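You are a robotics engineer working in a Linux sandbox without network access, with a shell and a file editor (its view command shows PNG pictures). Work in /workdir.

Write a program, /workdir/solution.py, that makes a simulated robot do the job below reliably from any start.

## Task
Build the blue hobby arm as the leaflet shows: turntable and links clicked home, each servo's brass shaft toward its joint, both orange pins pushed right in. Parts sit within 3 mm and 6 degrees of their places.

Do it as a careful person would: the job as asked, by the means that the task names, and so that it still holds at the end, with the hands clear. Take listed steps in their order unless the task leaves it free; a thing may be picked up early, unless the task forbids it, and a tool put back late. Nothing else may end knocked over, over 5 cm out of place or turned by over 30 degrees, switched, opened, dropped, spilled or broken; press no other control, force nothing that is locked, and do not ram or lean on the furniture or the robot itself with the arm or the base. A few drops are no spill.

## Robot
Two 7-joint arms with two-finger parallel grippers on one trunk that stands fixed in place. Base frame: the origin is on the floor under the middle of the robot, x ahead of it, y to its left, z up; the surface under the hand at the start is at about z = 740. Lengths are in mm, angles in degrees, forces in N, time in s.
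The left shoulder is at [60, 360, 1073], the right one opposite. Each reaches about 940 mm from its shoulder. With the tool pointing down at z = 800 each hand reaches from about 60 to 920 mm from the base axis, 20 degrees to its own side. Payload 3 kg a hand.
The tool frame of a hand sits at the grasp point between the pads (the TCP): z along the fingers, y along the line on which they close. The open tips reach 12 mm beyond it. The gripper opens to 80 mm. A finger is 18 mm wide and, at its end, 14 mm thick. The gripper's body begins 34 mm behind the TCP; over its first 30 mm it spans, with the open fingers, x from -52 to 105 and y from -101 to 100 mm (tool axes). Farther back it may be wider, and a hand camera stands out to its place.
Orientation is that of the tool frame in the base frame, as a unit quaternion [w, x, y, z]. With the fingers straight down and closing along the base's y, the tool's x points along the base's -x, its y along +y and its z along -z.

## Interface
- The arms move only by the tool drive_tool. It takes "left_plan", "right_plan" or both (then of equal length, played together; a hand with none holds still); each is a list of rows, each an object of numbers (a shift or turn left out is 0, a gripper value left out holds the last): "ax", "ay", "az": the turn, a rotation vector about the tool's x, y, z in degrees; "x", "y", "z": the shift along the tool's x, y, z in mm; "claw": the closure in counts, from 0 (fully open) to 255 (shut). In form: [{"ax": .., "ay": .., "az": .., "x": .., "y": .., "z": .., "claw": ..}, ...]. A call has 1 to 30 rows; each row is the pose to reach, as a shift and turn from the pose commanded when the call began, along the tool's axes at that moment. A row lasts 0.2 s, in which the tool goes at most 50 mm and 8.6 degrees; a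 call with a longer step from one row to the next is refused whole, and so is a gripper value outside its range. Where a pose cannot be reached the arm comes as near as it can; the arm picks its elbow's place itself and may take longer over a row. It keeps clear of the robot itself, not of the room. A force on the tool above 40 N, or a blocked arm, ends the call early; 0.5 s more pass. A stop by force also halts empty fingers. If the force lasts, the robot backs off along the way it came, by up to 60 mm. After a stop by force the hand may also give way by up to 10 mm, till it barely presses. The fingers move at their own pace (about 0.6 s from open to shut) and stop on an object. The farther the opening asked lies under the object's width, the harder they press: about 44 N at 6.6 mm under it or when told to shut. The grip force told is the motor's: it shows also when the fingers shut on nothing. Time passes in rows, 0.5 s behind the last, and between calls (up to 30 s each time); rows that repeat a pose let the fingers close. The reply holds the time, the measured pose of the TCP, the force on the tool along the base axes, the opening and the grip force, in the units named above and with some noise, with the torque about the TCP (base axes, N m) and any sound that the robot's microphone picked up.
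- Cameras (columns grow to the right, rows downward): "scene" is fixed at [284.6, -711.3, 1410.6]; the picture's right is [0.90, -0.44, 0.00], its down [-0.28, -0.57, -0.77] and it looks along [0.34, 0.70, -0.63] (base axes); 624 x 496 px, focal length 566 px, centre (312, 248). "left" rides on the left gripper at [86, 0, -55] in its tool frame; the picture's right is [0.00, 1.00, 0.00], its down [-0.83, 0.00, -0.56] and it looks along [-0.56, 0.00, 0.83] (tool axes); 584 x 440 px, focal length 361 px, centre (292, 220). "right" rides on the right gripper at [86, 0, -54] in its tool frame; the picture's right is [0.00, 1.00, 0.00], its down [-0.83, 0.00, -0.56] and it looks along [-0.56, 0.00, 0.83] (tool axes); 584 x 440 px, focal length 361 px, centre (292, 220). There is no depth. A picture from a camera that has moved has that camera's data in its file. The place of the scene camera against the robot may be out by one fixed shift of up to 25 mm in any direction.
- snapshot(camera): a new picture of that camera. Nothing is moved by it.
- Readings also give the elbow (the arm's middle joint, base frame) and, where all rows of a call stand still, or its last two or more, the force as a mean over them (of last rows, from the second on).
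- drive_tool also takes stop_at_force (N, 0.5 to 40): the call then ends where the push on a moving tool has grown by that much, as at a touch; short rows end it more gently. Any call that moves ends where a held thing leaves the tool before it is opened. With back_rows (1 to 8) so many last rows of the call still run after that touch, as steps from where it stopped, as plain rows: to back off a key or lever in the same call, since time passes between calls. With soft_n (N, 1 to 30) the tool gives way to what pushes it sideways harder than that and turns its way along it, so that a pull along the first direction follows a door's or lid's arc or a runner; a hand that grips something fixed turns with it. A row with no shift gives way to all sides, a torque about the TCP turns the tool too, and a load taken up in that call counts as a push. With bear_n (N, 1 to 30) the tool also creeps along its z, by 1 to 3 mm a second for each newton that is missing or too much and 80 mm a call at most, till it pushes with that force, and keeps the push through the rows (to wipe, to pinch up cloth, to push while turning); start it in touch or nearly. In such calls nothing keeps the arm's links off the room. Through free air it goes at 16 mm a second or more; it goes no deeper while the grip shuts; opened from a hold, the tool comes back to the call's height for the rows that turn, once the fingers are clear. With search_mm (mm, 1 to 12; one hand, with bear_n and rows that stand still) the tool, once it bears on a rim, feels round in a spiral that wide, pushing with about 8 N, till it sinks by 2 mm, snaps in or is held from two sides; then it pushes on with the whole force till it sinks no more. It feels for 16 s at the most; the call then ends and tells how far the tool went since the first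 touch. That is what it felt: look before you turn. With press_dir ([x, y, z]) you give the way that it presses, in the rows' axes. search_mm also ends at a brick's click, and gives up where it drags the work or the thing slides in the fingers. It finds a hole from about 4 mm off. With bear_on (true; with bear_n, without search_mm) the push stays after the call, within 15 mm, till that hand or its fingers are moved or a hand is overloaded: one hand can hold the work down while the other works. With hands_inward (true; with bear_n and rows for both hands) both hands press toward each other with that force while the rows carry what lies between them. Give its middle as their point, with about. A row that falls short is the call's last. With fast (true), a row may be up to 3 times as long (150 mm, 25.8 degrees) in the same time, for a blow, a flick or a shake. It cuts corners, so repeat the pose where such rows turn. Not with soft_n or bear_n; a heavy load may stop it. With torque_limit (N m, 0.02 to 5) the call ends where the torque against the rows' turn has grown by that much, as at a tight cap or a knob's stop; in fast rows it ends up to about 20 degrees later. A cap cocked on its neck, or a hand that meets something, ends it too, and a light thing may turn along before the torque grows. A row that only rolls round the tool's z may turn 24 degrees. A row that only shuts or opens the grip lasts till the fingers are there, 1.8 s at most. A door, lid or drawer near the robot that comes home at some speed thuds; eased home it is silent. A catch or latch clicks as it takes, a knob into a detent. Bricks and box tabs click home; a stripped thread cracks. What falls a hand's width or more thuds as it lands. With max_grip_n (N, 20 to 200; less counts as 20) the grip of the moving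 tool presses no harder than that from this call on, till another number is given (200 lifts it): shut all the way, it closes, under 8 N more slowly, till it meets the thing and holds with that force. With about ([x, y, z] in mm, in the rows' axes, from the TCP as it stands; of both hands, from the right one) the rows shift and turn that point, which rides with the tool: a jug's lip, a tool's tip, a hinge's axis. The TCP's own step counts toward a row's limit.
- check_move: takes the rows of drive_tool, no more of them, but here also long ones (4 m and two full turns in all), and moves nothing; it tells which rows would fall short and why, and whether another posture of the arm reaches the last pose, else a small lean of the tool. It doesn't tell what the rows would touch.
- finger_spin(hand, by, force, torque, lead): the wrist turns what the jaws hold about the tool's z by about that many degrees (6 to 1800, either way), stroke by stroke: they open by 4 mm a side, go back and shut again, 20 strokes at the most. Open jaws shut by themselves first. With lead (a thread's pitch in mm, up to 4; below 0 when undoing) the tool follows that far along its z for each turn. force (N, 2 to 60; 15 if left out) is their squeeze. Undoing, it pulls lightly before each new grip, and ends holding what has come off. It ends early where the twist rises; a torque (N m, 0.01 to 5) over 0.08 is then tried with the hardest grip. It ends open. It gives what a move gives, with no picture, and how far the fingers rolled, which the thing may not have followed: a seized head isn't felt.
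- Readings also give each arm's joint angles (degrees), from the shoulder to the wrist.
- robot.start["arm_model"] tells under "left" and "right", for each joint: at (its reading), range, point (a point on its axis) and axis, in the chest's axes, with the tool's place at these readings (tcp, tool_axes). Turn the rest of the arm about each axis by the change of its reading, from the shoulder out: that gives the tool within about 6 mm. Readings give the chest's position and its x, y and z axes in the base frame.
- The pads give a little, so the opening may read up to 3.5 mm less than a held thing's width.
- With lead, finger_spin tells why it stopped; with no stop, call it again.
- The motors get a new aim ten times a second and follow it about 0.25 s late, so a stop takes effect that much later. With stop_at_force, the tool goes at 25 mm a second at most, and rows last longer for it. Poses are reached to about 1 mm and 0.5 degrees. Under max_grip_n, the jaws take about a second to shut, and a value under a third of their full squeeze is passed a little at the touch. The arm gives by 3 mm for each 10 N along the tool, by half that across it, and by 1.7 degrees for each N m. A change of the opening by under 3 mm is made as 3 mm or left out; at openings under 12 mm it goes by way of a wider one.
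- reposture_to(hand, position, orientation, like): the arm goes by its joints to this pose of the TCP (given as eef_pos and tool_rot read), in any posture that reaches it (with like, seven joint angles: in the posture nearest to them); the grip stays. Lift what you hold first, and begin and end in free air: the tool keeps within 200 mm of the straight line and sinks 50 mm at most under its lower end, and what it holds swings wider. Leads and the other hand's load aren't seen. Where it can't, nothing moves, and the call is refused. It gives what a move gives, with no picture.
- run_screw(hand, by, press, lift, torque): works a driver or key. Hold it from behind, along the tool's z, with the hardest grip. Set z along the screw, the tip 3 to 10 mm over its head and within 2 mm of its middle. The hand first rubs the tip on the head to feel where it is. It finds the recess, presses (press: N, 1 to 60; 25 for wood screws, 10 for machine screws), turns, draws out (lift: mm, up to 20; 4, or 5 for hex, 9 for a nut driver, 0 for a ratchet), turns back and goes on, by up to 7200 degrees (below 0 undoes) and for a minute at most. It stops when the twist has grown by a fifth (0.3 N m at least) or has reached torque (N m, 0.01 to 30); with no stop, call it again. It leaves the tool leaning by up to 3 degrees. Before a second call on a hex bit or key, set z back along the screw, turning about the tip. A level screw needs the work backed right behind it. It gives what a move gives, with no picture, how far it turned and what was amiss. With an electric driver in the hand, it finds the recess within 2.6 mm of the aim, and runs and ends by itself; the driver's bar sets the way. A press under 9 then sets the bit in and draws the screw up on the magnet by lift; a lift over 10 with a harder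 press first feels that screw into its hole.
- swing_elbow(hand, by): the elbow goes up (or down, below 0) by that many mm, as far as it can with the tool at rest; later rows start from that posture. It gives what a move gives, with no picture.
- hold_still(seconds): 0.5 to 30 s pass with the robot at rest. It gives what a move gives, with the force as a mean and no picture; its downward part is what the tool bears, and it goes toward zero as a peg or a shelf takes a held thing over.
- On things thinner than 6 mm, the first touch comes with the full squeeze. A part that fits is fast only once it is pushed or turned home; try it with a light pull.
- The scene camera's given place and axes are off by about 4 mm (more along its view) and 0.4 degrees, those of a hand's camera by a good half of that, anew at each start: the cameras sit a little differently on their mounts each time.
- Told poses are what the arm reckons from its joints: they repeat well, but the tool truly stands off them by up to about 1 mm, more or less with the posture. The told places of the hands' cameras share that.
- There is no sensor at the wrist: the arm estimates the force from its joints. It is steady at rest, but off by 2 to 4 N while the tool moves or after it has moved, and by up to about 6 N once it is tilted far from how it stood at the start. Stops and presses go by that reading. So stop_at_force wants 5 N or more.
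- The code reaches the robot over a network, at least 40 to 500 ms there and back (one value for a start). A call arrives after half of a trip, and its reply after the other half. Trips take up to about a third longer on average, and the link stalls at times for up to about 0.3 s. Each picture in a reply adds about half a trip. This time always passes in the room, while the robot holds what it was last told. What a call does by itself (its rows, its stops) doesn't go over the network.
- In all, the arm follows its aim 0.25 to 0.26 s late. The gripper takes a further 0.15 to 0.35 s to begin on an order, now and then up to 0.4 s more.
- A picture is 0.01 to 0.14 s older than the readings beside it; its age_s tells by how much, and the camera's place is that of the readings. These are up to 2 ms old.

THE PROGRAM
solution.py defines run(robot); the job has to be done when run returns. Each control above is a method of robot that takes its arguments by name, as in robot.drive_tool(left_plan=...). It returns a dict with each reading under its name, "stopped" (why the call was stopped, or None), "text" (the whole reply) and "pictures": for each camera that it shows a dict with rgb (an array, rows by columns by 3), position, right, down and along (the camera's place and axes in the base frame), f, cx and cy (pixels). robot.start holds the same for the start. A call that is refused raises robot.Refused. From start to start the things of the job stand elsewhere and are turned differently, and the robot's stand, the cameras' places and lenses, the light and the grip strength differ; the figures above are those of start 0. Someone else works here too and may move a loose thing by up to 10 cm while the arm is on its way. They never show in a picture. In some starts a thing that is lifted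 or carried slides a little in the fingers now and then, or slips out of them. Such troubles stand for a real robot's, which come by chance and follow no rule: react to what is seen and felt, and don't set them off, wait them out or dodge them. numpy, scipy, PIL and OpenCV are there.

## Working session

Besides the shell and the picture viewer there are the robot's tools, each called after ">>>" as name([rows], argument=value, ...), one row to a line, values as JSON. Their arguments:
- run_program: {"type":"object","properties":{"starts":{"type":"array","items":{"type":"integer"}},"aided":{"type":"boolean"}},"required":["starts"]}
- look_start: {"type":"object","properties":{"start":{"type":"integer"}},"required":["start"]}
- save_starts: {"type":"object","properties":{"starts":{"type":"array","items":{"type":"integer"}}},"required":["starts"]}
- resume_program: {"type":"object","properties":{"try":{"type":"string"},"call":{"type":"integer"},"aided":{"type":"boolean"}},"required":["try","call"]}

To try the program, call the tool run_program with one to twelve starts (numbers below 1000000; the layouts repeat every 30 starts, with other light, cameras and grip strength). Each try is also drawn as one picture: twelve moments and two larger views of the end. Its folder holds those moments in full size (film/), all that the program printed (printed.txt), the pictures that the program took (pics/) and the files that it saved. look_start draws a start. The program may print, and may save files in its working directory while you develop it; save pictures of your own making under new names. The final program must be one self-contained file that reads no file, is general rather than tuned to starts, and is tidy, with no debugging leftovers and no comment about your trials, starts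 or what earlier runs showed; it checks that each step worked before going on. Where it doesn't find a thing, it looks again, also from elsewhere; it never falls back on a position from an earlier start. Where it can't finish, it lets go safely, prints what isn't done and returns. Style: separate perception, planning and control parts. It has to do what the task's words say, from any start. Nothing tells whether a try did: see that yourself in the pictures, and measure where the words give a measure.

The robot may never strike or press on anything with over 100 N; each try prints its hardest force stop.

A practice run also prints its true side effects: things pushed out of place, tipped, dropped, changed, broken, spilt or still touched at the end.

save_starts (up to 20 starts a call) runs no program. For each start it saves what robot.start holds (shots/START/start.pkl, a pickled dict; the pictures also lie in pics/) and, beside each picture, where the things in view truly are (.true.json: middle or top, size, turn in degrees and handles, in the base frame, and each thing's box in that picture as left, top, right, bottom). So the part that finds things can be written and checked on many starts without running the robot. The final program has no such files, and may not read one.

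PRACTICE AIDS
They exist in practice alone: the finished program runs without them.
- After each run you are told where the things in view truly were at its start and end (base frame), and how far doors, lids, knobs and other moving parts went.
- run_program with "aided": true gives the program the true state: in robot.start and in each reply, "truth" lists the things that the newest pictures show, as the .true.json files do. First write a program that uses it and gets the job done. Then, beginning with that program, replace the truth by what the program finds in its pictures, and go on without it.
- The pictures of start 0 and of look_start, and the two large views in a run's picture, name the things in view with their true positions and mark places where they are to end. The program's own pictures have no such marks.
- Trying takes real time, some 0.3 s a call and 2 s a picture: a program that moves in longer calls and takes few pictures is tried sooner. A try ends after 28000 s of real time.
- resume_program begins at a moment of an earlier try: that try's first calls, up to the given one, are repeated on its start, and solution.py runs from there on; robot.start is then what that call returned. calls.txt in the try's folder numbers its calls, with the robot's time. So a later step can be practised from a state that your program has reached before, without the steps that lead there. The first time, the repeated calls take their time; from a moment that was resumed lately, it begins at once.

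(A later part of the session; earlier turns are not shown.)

View /workdir/m.png

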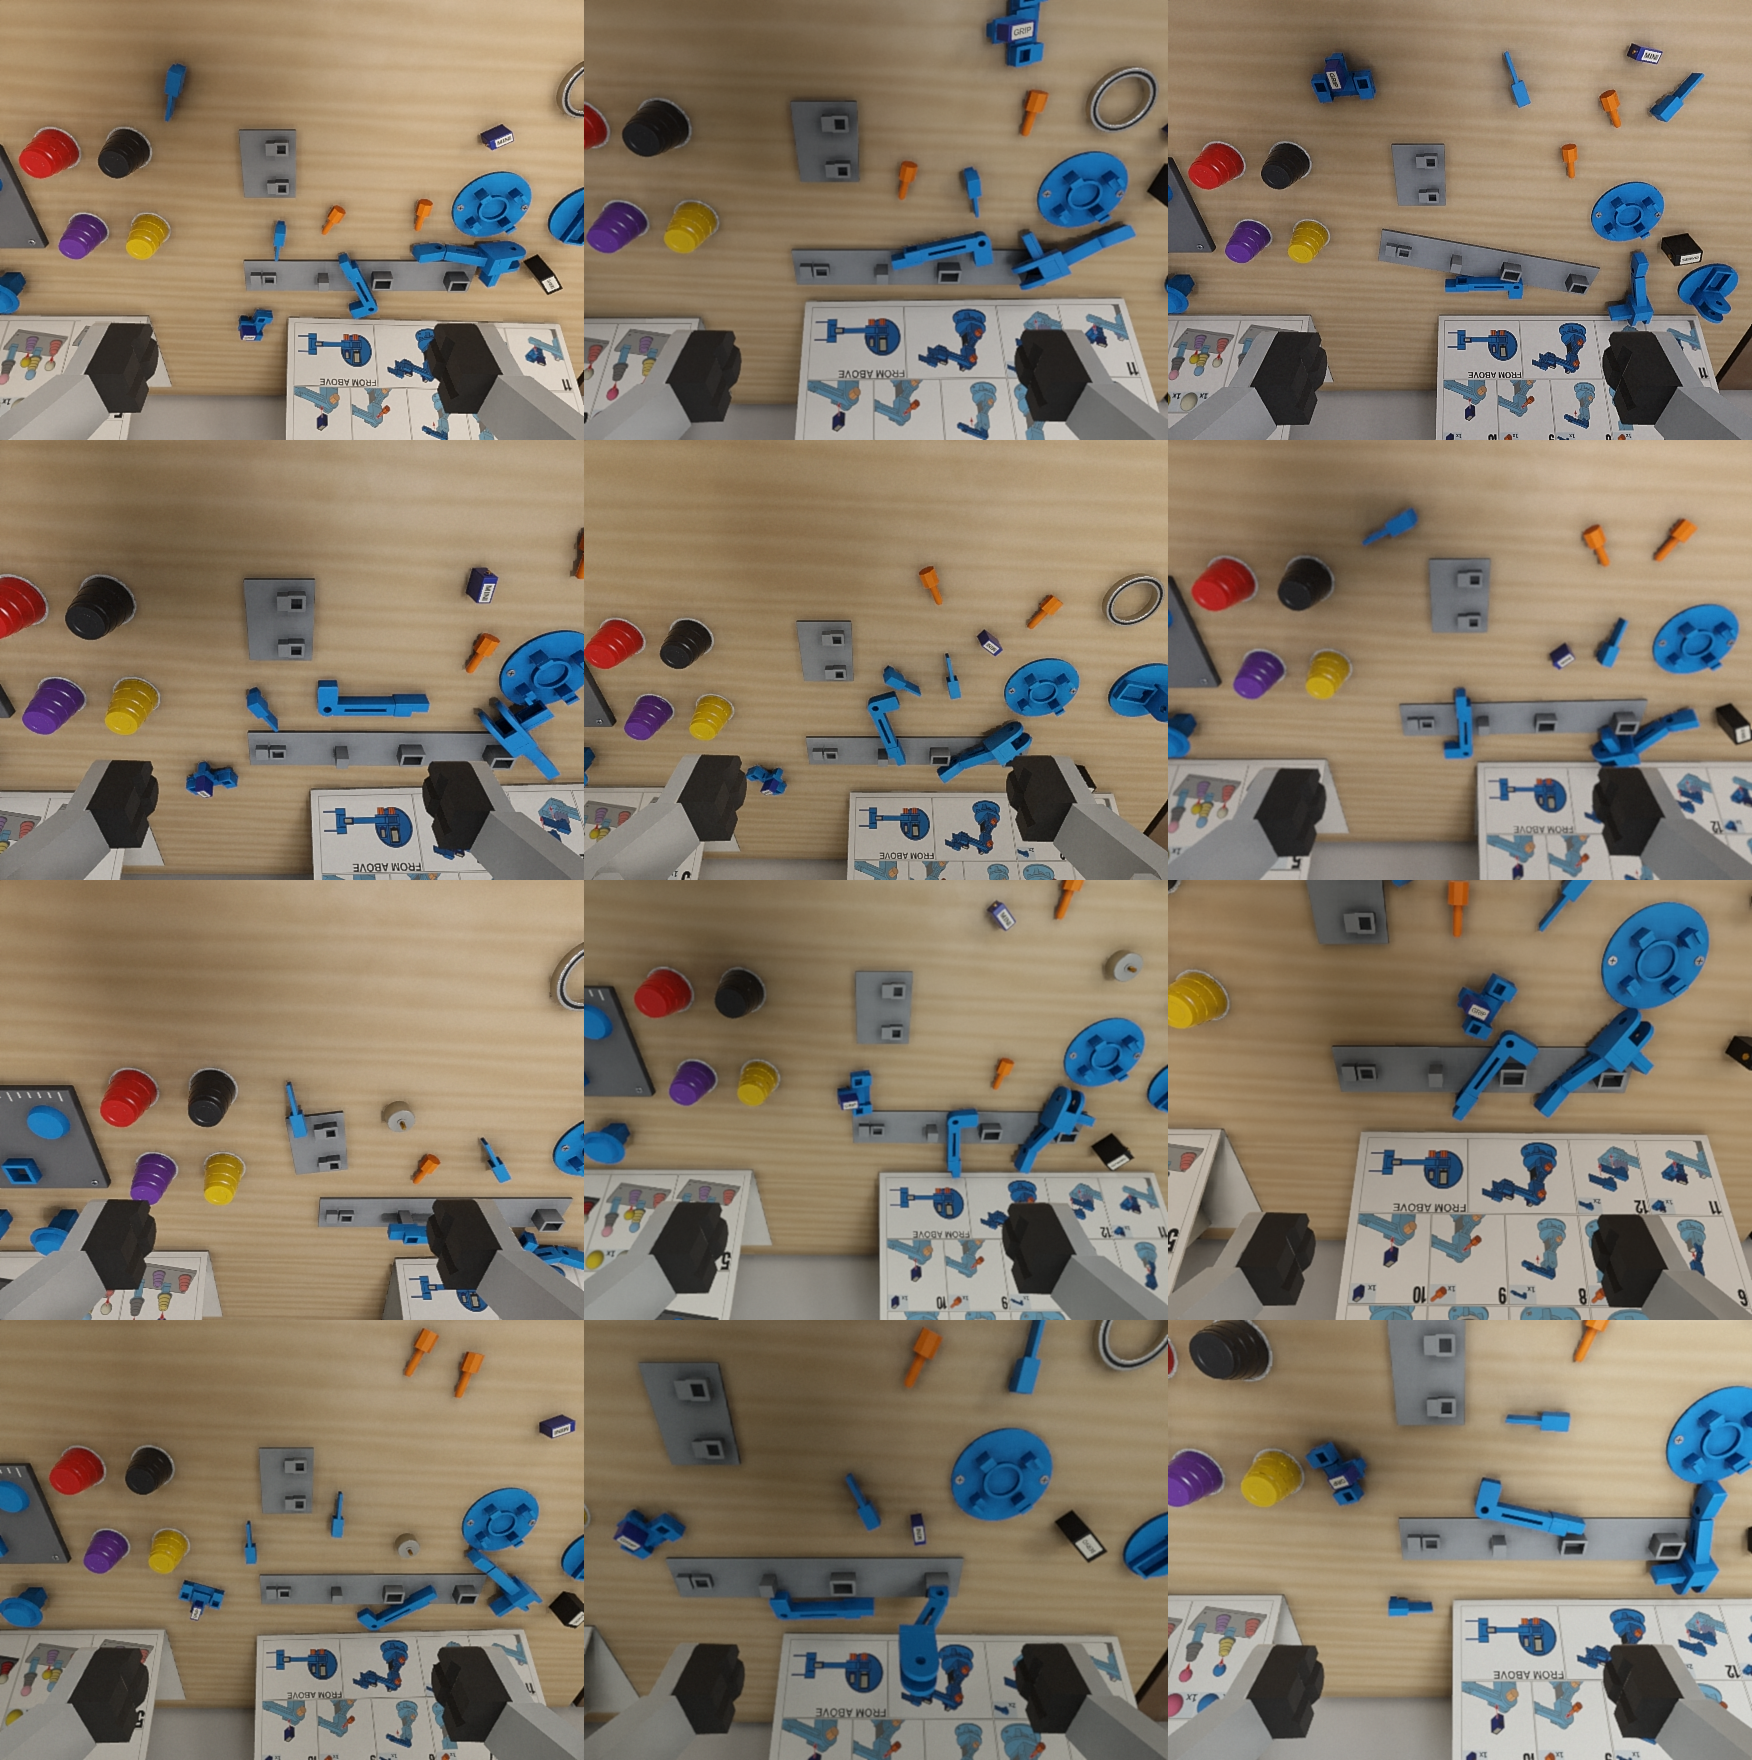

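```bash
mkdir -p /workdir/src; cd /workdir; cat > dev/lib1.py <<'EOF'
import math, pickle
import numpy as np
from scipy.spatial.transform import Rotation as Rot

DOWN = np.array([[-1.0, 0, 0], [0, 1, 0], [0, 0, -1]])

def rot(axis, deg):
    axis = np.asarray(axis, float)
    return Rot.from_rotvec(axis / np.linalg.norm(axis) * math.radians(deg)).as_matrix()

def pose(R=None, p=(0, 0, 0)):
    T = np.eye(4)
    if R is not None: T[:3, :3] = R
    T[:3, 3] = p
    return T

def inv(T):
    out = np.zeros_like(T)
    Rt = np.swapaxes(T[..., :3, :3], -1, -2)
    out[..., :3, :3] = Rt
    out[..., :3, 3] = -(Rt @ T[..., :3, 3:])[..., 0]
    out[..., 3, 3] = 1
    return out

def quat_to_R(q):
    return Rot.from_quat([q[1], q[2], q[3], q[0]]).as_matrix()

def R_to_quat(R):
    q = Rot.from_matrix(R).as_quat()
    return [float(q[3]), float(q[0]), float(q[1]), float(q[2])]

class Chain:
    def __init__(self, start, hand):
        m = start['arm_model'][hand]
        chest = np.array(start['chest position'])
        self.q0 = np.radians(m['at'])
        self.lo, self.hi = np.radians(m['range']).T
        self.points = np.array(m['point']) + chest
        self.axes = np.array(m['axis']); self.axes /= np.linalg.norm(self.axes, axis=1)[:, None]
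        self.T0 = pose(Rot.from_matrix(np.array(m['tool_axes']).T).as_matrix(), np.array(m['tcp']) + chest)
        self.K = np.array([[[0, -a[2], a[1]], [a[2], 0, -a[0]], [-a[1], a[0], 0]] for a in self.axes])
        self.K2 = self.K @ self.K
    def fk(self, q):
        q = np.atleast_2d(q); n = len(q)
        d = q - self.q0
        R = np.broadcast_to(np.eye(3), (n, 3, 3)); t = np.zeros((n, 3))
        pts = np.empty((n, 7, 3)); axs = np.empty((n, 7, 3))
        for i in range(7):
            pts[:, i] = R @ self.points[i] + t; axs[:, i] = R @ self.axes[i]
            Ri = np.eye(3) + np.sin(d[:, i])[:, None, None] * self.K[i] + (1 - np.cos(d[:, i]))[:, None, None] * self.K2[i]
            R = R @ Ri
            t = pts[:, i] - R @ self.points[i]
        T = np.zeros((n, 4, 4)); T[:, 3, 3] = 1
        T[:, :3, :3] = R @ self.T0[:3, :3]; T[:, :3, 3] = R @ self.T0[:3, 3] + t
        return T, pts, axs
    def ik(self, goals, q, iters=60, margin=3):
        goals = goals.reshape(-1, 4, 4)
        q = np.broadcast_to(q, (len(goals), 7)).copy()
        lo, hi = self.lo + np.radians(margin), self.hi - np.radians(margin)
        mid, half = (lo + hi) / 2, (hi - lo) / 2
        for it in range(iters):
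            T, pts, axs = self.fk(q)
            ep = (goals[:, :3, 3] - T[:, :3, 3]) / 300
            er = Rot.from_matrix(goals[:, :3, :3] @ np.swapaxes(T[:, :3, :3], 1, 2)).as_rotvec()
            e = np.concatenate([ep, er], 1)
            e *= np.minimum(1, 0.4 / (np.linalg.norm(e, axis=1, keepdims=True) + 1e-9))
            J = np.concatenate([np.cross(axs, T[:, None, :3, 3] - pts) / 300, axs], 2).transpose(0, 2, 1)
            u = (q - mid) / half
            pull = -0.15 * u ** 5; pull[:, 2] -= 0.05 * q[:, 2]
            if it > iters - 8: pull *= 0
            A = J @ J.transpose(0, 2, 1) + 1e-3 * np.eye(6)
            dq = pull + (J.transpose(0, 2, 1) @ np.linalg.solve(A, e[..., None] - J @ pull[..., None]))[..., 0]
            q = np.clip(q + dq, lo, hi)
        T = self.fk(q)[0]
        ep = np.linalg.norm(goals[:, :3, 3] - T[:, :3, 3], axis=1)
        er = Rot.from_matrix(goals[:, :3, :3] @ np.swapaxes(T[:, :3, :3], 1, 2)).magnitude()
        return q, (ep < 1) & (er < 0.01)

CAM = pose(np.array([[0, 1, 0], [-0.827, 0, -0.562], [-0.562, 0, 0.827]]).T, [85.7, 0, -55])

def look_pose(target, az, el, dist):
    """Tool pose whose camera looks at target, heading az, looking down by el."""
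    a, e = math.radians(az), math.radians(el)
    along = np.array([math.cos(a) * math.cos(e), math.sin(a) * math.cos(e), -math.sin(e)])
    right = np.array([-math.sin(a), math.cos(a), 0])
    C = pose(np.array([right, np.cross(along, right), along]).T, np.array(target) - along * dist)
    T = C @ inv(CAM)
    T[:3, :3] = Rot.from_matrix(T[:3, :3]).as_matrix()
    return T

class Bot:
    def __init__(s, robot):
        s.r = robot; s.last = robot.start; s.n = 0; s.log = []; s.views = []
        s.chain = {h: Chain(robot.start, h) for h in ('left', 'right')} if 'arm_model' in robot.start else None
    def T(s, h):
        return pose(quat_to_R(s.last[h + '_tool_rot']), s.last[h + '_eef_pos'])
    def q(s, h):
        return np.radians(s.last[h + '_joint angles'])
    def rows(s, h, Ts, claw=None):
        Ti = inv(s.T(h)); rows = []
        for T in Ts:
            D = Ti @ T
            row = dict(zip(('x', 'y', 'z', 'ax', 'ay', 'az'), map(float, np.r_[D[:3, 3], Rot.from_matrix(D[:3, :3]).as_rotvec(degrees=True)])))
            if claw is not None: row['claw'] = claw
            rows.append(row)
        return rows
    def follow(s, h, way, claw=None, step=45, **kw):
        Ts = []; A = s.T(h)
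        for B in way:
            rv = Rot.from_matrix(A[:3, :3].T @ B[:3, :3]).as_rotvec()
            n = max(1, math.ceil(max(np.linalg.norm(B[:3, 3] - A[:3, 3]) / step, np.degrees(np.linalg.norm(rv)) / 7.5)))
            Ts += [pose(A[:3, :3] @ Rot.from_rotvec(rv * i / n).as_matrix(), A[:3, 3] + (B[:3, 3] - A[:3, 3]) * i / n) for i in range(1, n + 1)]
            A = B
        for i in range(0, len(Ts), 20):
            s.last = s.r.drive_tool(**{h + '_plan': s.rows(h, Ts[i:i + 20], claw)}, **kw)
            s.log.append({k: v for k, v in s.last.items() if k not in ('pictures',)})
            short = [l for l in s.last['text'].split('\n') if 'reach' in l or 'short' in l or 'sound' in l or 'hear' in l]
            if short or s.last['stopped']:
                print(h, 'STOP', s.last['stopped'], short)
                return False
        return True
    def grip(s, h, claw, **kw):
        s.last = s.r.drive_tool(**{h + '_plan': [{'claw': claw}]}, **kw)
        print(h, 'grip', s.last[h + '_grip_width'], s.last[h + '_grasp_force'])
    def snap(s, cam, name=None):
        r = s.r.snapshot(camera=cam)
        v = dict(r['pictures'][cam]); v.update(cam=cam, name=name, truth=r.get('truth'), T={h: s.T(h) for h in ('left', 'right')}, width={h: s.last[h + '_grip_width'] for h in ('left', 'right')})
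        s.views.append(v)
        return v
    def save(s):
        pickle.dump((s.views, s.log), open('views.pkl', 'wb'))
    def goto(s, h, T, zsafe=900):
        """Up, across by joints, down."""
        ch = s.chain[h]
        A = s.T(h)
        A2 = A.copy(); A2[2, 3] = max(A[2, 3], zsafe); B2 = T.copy(); B2[2, 3] = max(T[2, 3], zsafe)
        seeds = np.repeat(ch.q0[None], 5, 0); seeds[:, 6] = np.radians([-180, -110, -40, 30, 100])
        seeds = np.vstack([s.q(h), seeds])
        qs, ok = ch.ik(np.repeat(T[None], 6, 0), seeds)
        q2, ok2 = ch.ik(np.repeat(B2[None], 6, 0), qs)
        ok &= ok2
        if not ok.any(): return False
        qa = ch.ik(A2, s.q(h))[0][0]
        cost = np.abs(q2 - qa).sum(1) + 1e3 * ~ok
        qb = q2[cost.argmin()]
        n = max(2, int(np.degrees(np.abs(qb - qa).max()) / 10))
        mid = ch.fk(qa + (qb - qa) * np.linspace(0, 1, n + 1)[1:-1, None])[0]
        lin = np.linspace(A2[:3, 3], B2[:3, 3], n + 1)[1:-1]
        mid[:, :3, 3] = lin
        return s.follow(h, [A2, *mid, B2, T])
EOF
cat dev/lib1.py > solution.py; cat >> solution.py <<'EOF'

def run(robot):
    b = Bot(robot)
    b.goto('left', pose(DOWN, [400, 450, 1050]))
    tg = {'base': [630, 20, 750], 'palm': [614, -132, 756], 'finger': [493, -335, 749], 'pin': [535, -192, 748], 'motor': [447, -136, 755]}
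    for name, c in tg.items():
        for az, el in [(-135, 60), (-90, 45), (-45, 56), (0, 35), (0, 85), (45, 56), (90, 45), (135, 60)]:
            T = look_pose(c, az, el, 150 if name == 'base' else 135)
            if name == 'base' and az < 10 and az > -80 and el < 80: T = look_pose(c, az, el, 165)
            if b.goto('right', T, 830): b.snap('right', f'{name}_{az}_{el}')
            else: print('skip', name, az, el)
    b.goto('right', pose(DOWN, [400, -450, 1050]))
    tg = {'turntable': [646, 182, 765], 'ring': [483, 111, 745], 'small': [510, 37, 752]}
    for name, c in tg.items():
        for az, el in [(-135, 60), (-90, 45), (-45, 56), (0, 30), (0, 85), (45, 56), (90, 45), (135, 60)]:
            T = look_pose(c, az, el, 150 if name == 'turntable' else 135)
            if b.goto('left', T, 850): b.snap('left', f'{name}_{az}_{el}')
            else: print('skip', name, az, el)
    b.save()
EOF
```

```text
(no output)
```

>>> run_program(starts=[25], aided=true)

```text
start 25: the program ran to its end; ended at 309 s after 148 calls; force stops 0; side effects: none; picture: runs/006_start25/film.png
truly, at the start (base frame, mm): base motor middle [447.0, -136.0, 755.0], turned 140.0 degrees; ring bearing middle [483.0, 111.0, 745.0], turned 131.0 degrees; large servo middle [716.0, 46.0, 760.0], turned -57.0 degrees; small servo middle [510.0, 37.0, 752.0], turned -64.0 degrees; gripper palm middle [614.0, -132.0, 756.0], turned 140.0 degrees; gripper finger middle [493.0, -335.0, 749.0], turned -70.0 degrees; gripper finger middle [487.0, -22.0, 749.0], turned 63.0 degrees; joint pin middle [535.0, -113.0, 748.0], turned -103.0 degrees; joint pin middle [535.0, -192.0, 748.0], turned -93.0 degrees; turntable middle [646.0, 182.0, 766.0], turned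 -61.0 degrees; upper arm link middle [757.0, -50.0, 812.0], turned -87.0 degrees; forearm link middle [749.0, -182.0, 764.0], turned -87.0 degrees; finger stand middle [565.0, -255.0, 747.0], turned -90.0 degrees; target cup middle [545.0, -410.0, 762.0], turned 90.0 degrees; target cup middle [655.0, -410.0, 762.0], turned 90.0 degrees; screw pack middle [555.0, 445.0, 748.0], turned -98.0 degrees
truly, at the end (base frame, mm): base motor middle [447.0, -136.0, 755.0], turned 140.0 degrees; ring bearing middle [483.0, 111.0, 745.0], turned 131.0 degrees; large servo middle [716.0, 46.0, 760.0], turned -57.0 degrees; small servo middle [510.0, 37.0, 752.0], turned -64.0 degrees; gripper palm middle [614.0, -132.0, 756.0], turned 140.0 degrees; gripper finger middle [493.0, -335.0, 749.0], turned -70.0 degrees; gripper finger middle [487.0, -22.0, 749.0], turned 63.0 degrees; joint pin middle [535.0, -113.0, 748.0], turned -103.0 degrees; joint pin middle [535.0, -192.0, 748.0], turned -93.0 degrees; turntable middle [646.0, 182.0, 766.0], turned -61.0 degrees; upper arm link middle [757.0, -50.0, 812.0], turned -87.0 degrees; forearm link middle [749.0, -182.0, 764.0], turned -87.0 degrees; finger stand middle [565.0, -255.0, 747.0], turned -90.0 degrees; target cup middle [545.0, -410.0, 762.0], turned 90.0 degrees; target cup middle [545.0, -490.0, 762.0], turned 90.0 degrees; link stand middle [748.0, -165.0, 753.0], turned -87.0 degrees
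truly, parts that move: white spares box right side turns from 90 (shut) to 0 (open) degrees: -0 at the start, -0 to -0 on the way, -0 at the end
skip base 0 85
```

```bash
cd /workdir; cat > dev/sheet.py <<'EOF'
import pickle, sys, numpy as np, cv2
from PIL import Image
def sheet(ims, cols, path):
    h = max(i.shape[0] for i in ims); w = max(i.shape[1] for i in ims)
    rows = (len(ims) + cols - 1) // cols
    out = np.zeros((rows * h, cols * w, 3), np.uint8)
    for k, im in enumerate(ims):
        out[k // cols * h:k // cols * h + im.shape[0], k % cols * w:k % cols * w + im.shape[1]] = im
    Image.fromarray(out).save(path)
def label(im, t):
    im = np.ascontiguousarray(im); cv2.putText(im, str(t), (4, 16), 0, 0.55, (0, 0, 0), 3); cv2.putText(im, str(t), (4, 16), 0, 0.55, (255, 255, 0), 1); return im
if __name__ == '__main__':
    views = pickle.load(open(sys.argv[1] + '/views.pkl', 'rb'))[0]
    pre = sys.argv[2].split(','); half = int(sys.argv[3]); cols = int(sys.argv[4]) if len(sys.argv) > 4 else 4
    ims = []
    for k, v in enumerate(views):
        if any(v['name'].startswith(p) for p in pre):
            im = v['rgb'][max(0, 220 - half):220 + half, max(0, 292 - half):292 + half][::-1, ::-1]
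            sc = (1900 // cols) / im.shape[1]
            im = (255 * (im / 255.) ** 0.75).astype(np.uint8)
            ims.append(label(cv2.resize(im, None, fx=sc, fy=sc, interpolation=cv2.INTER_CUBIC), f"{k} {v['name']}"))
    sheet(ims, cols, sys.argv[5] if len(sys.argv) > 5 else '/workdir/m.png')
EOF
python3 dev/sheet.py runs/006_start25 base,turntable 150 4 m.png;python3 dev/sheet.py runs/006_start25 palm,finger 110 4 m2.png; python3 dev/sheet.py runs/006_start25 pin,motor,ring,small 90 6 m3.png
```

```text
(no output)
```

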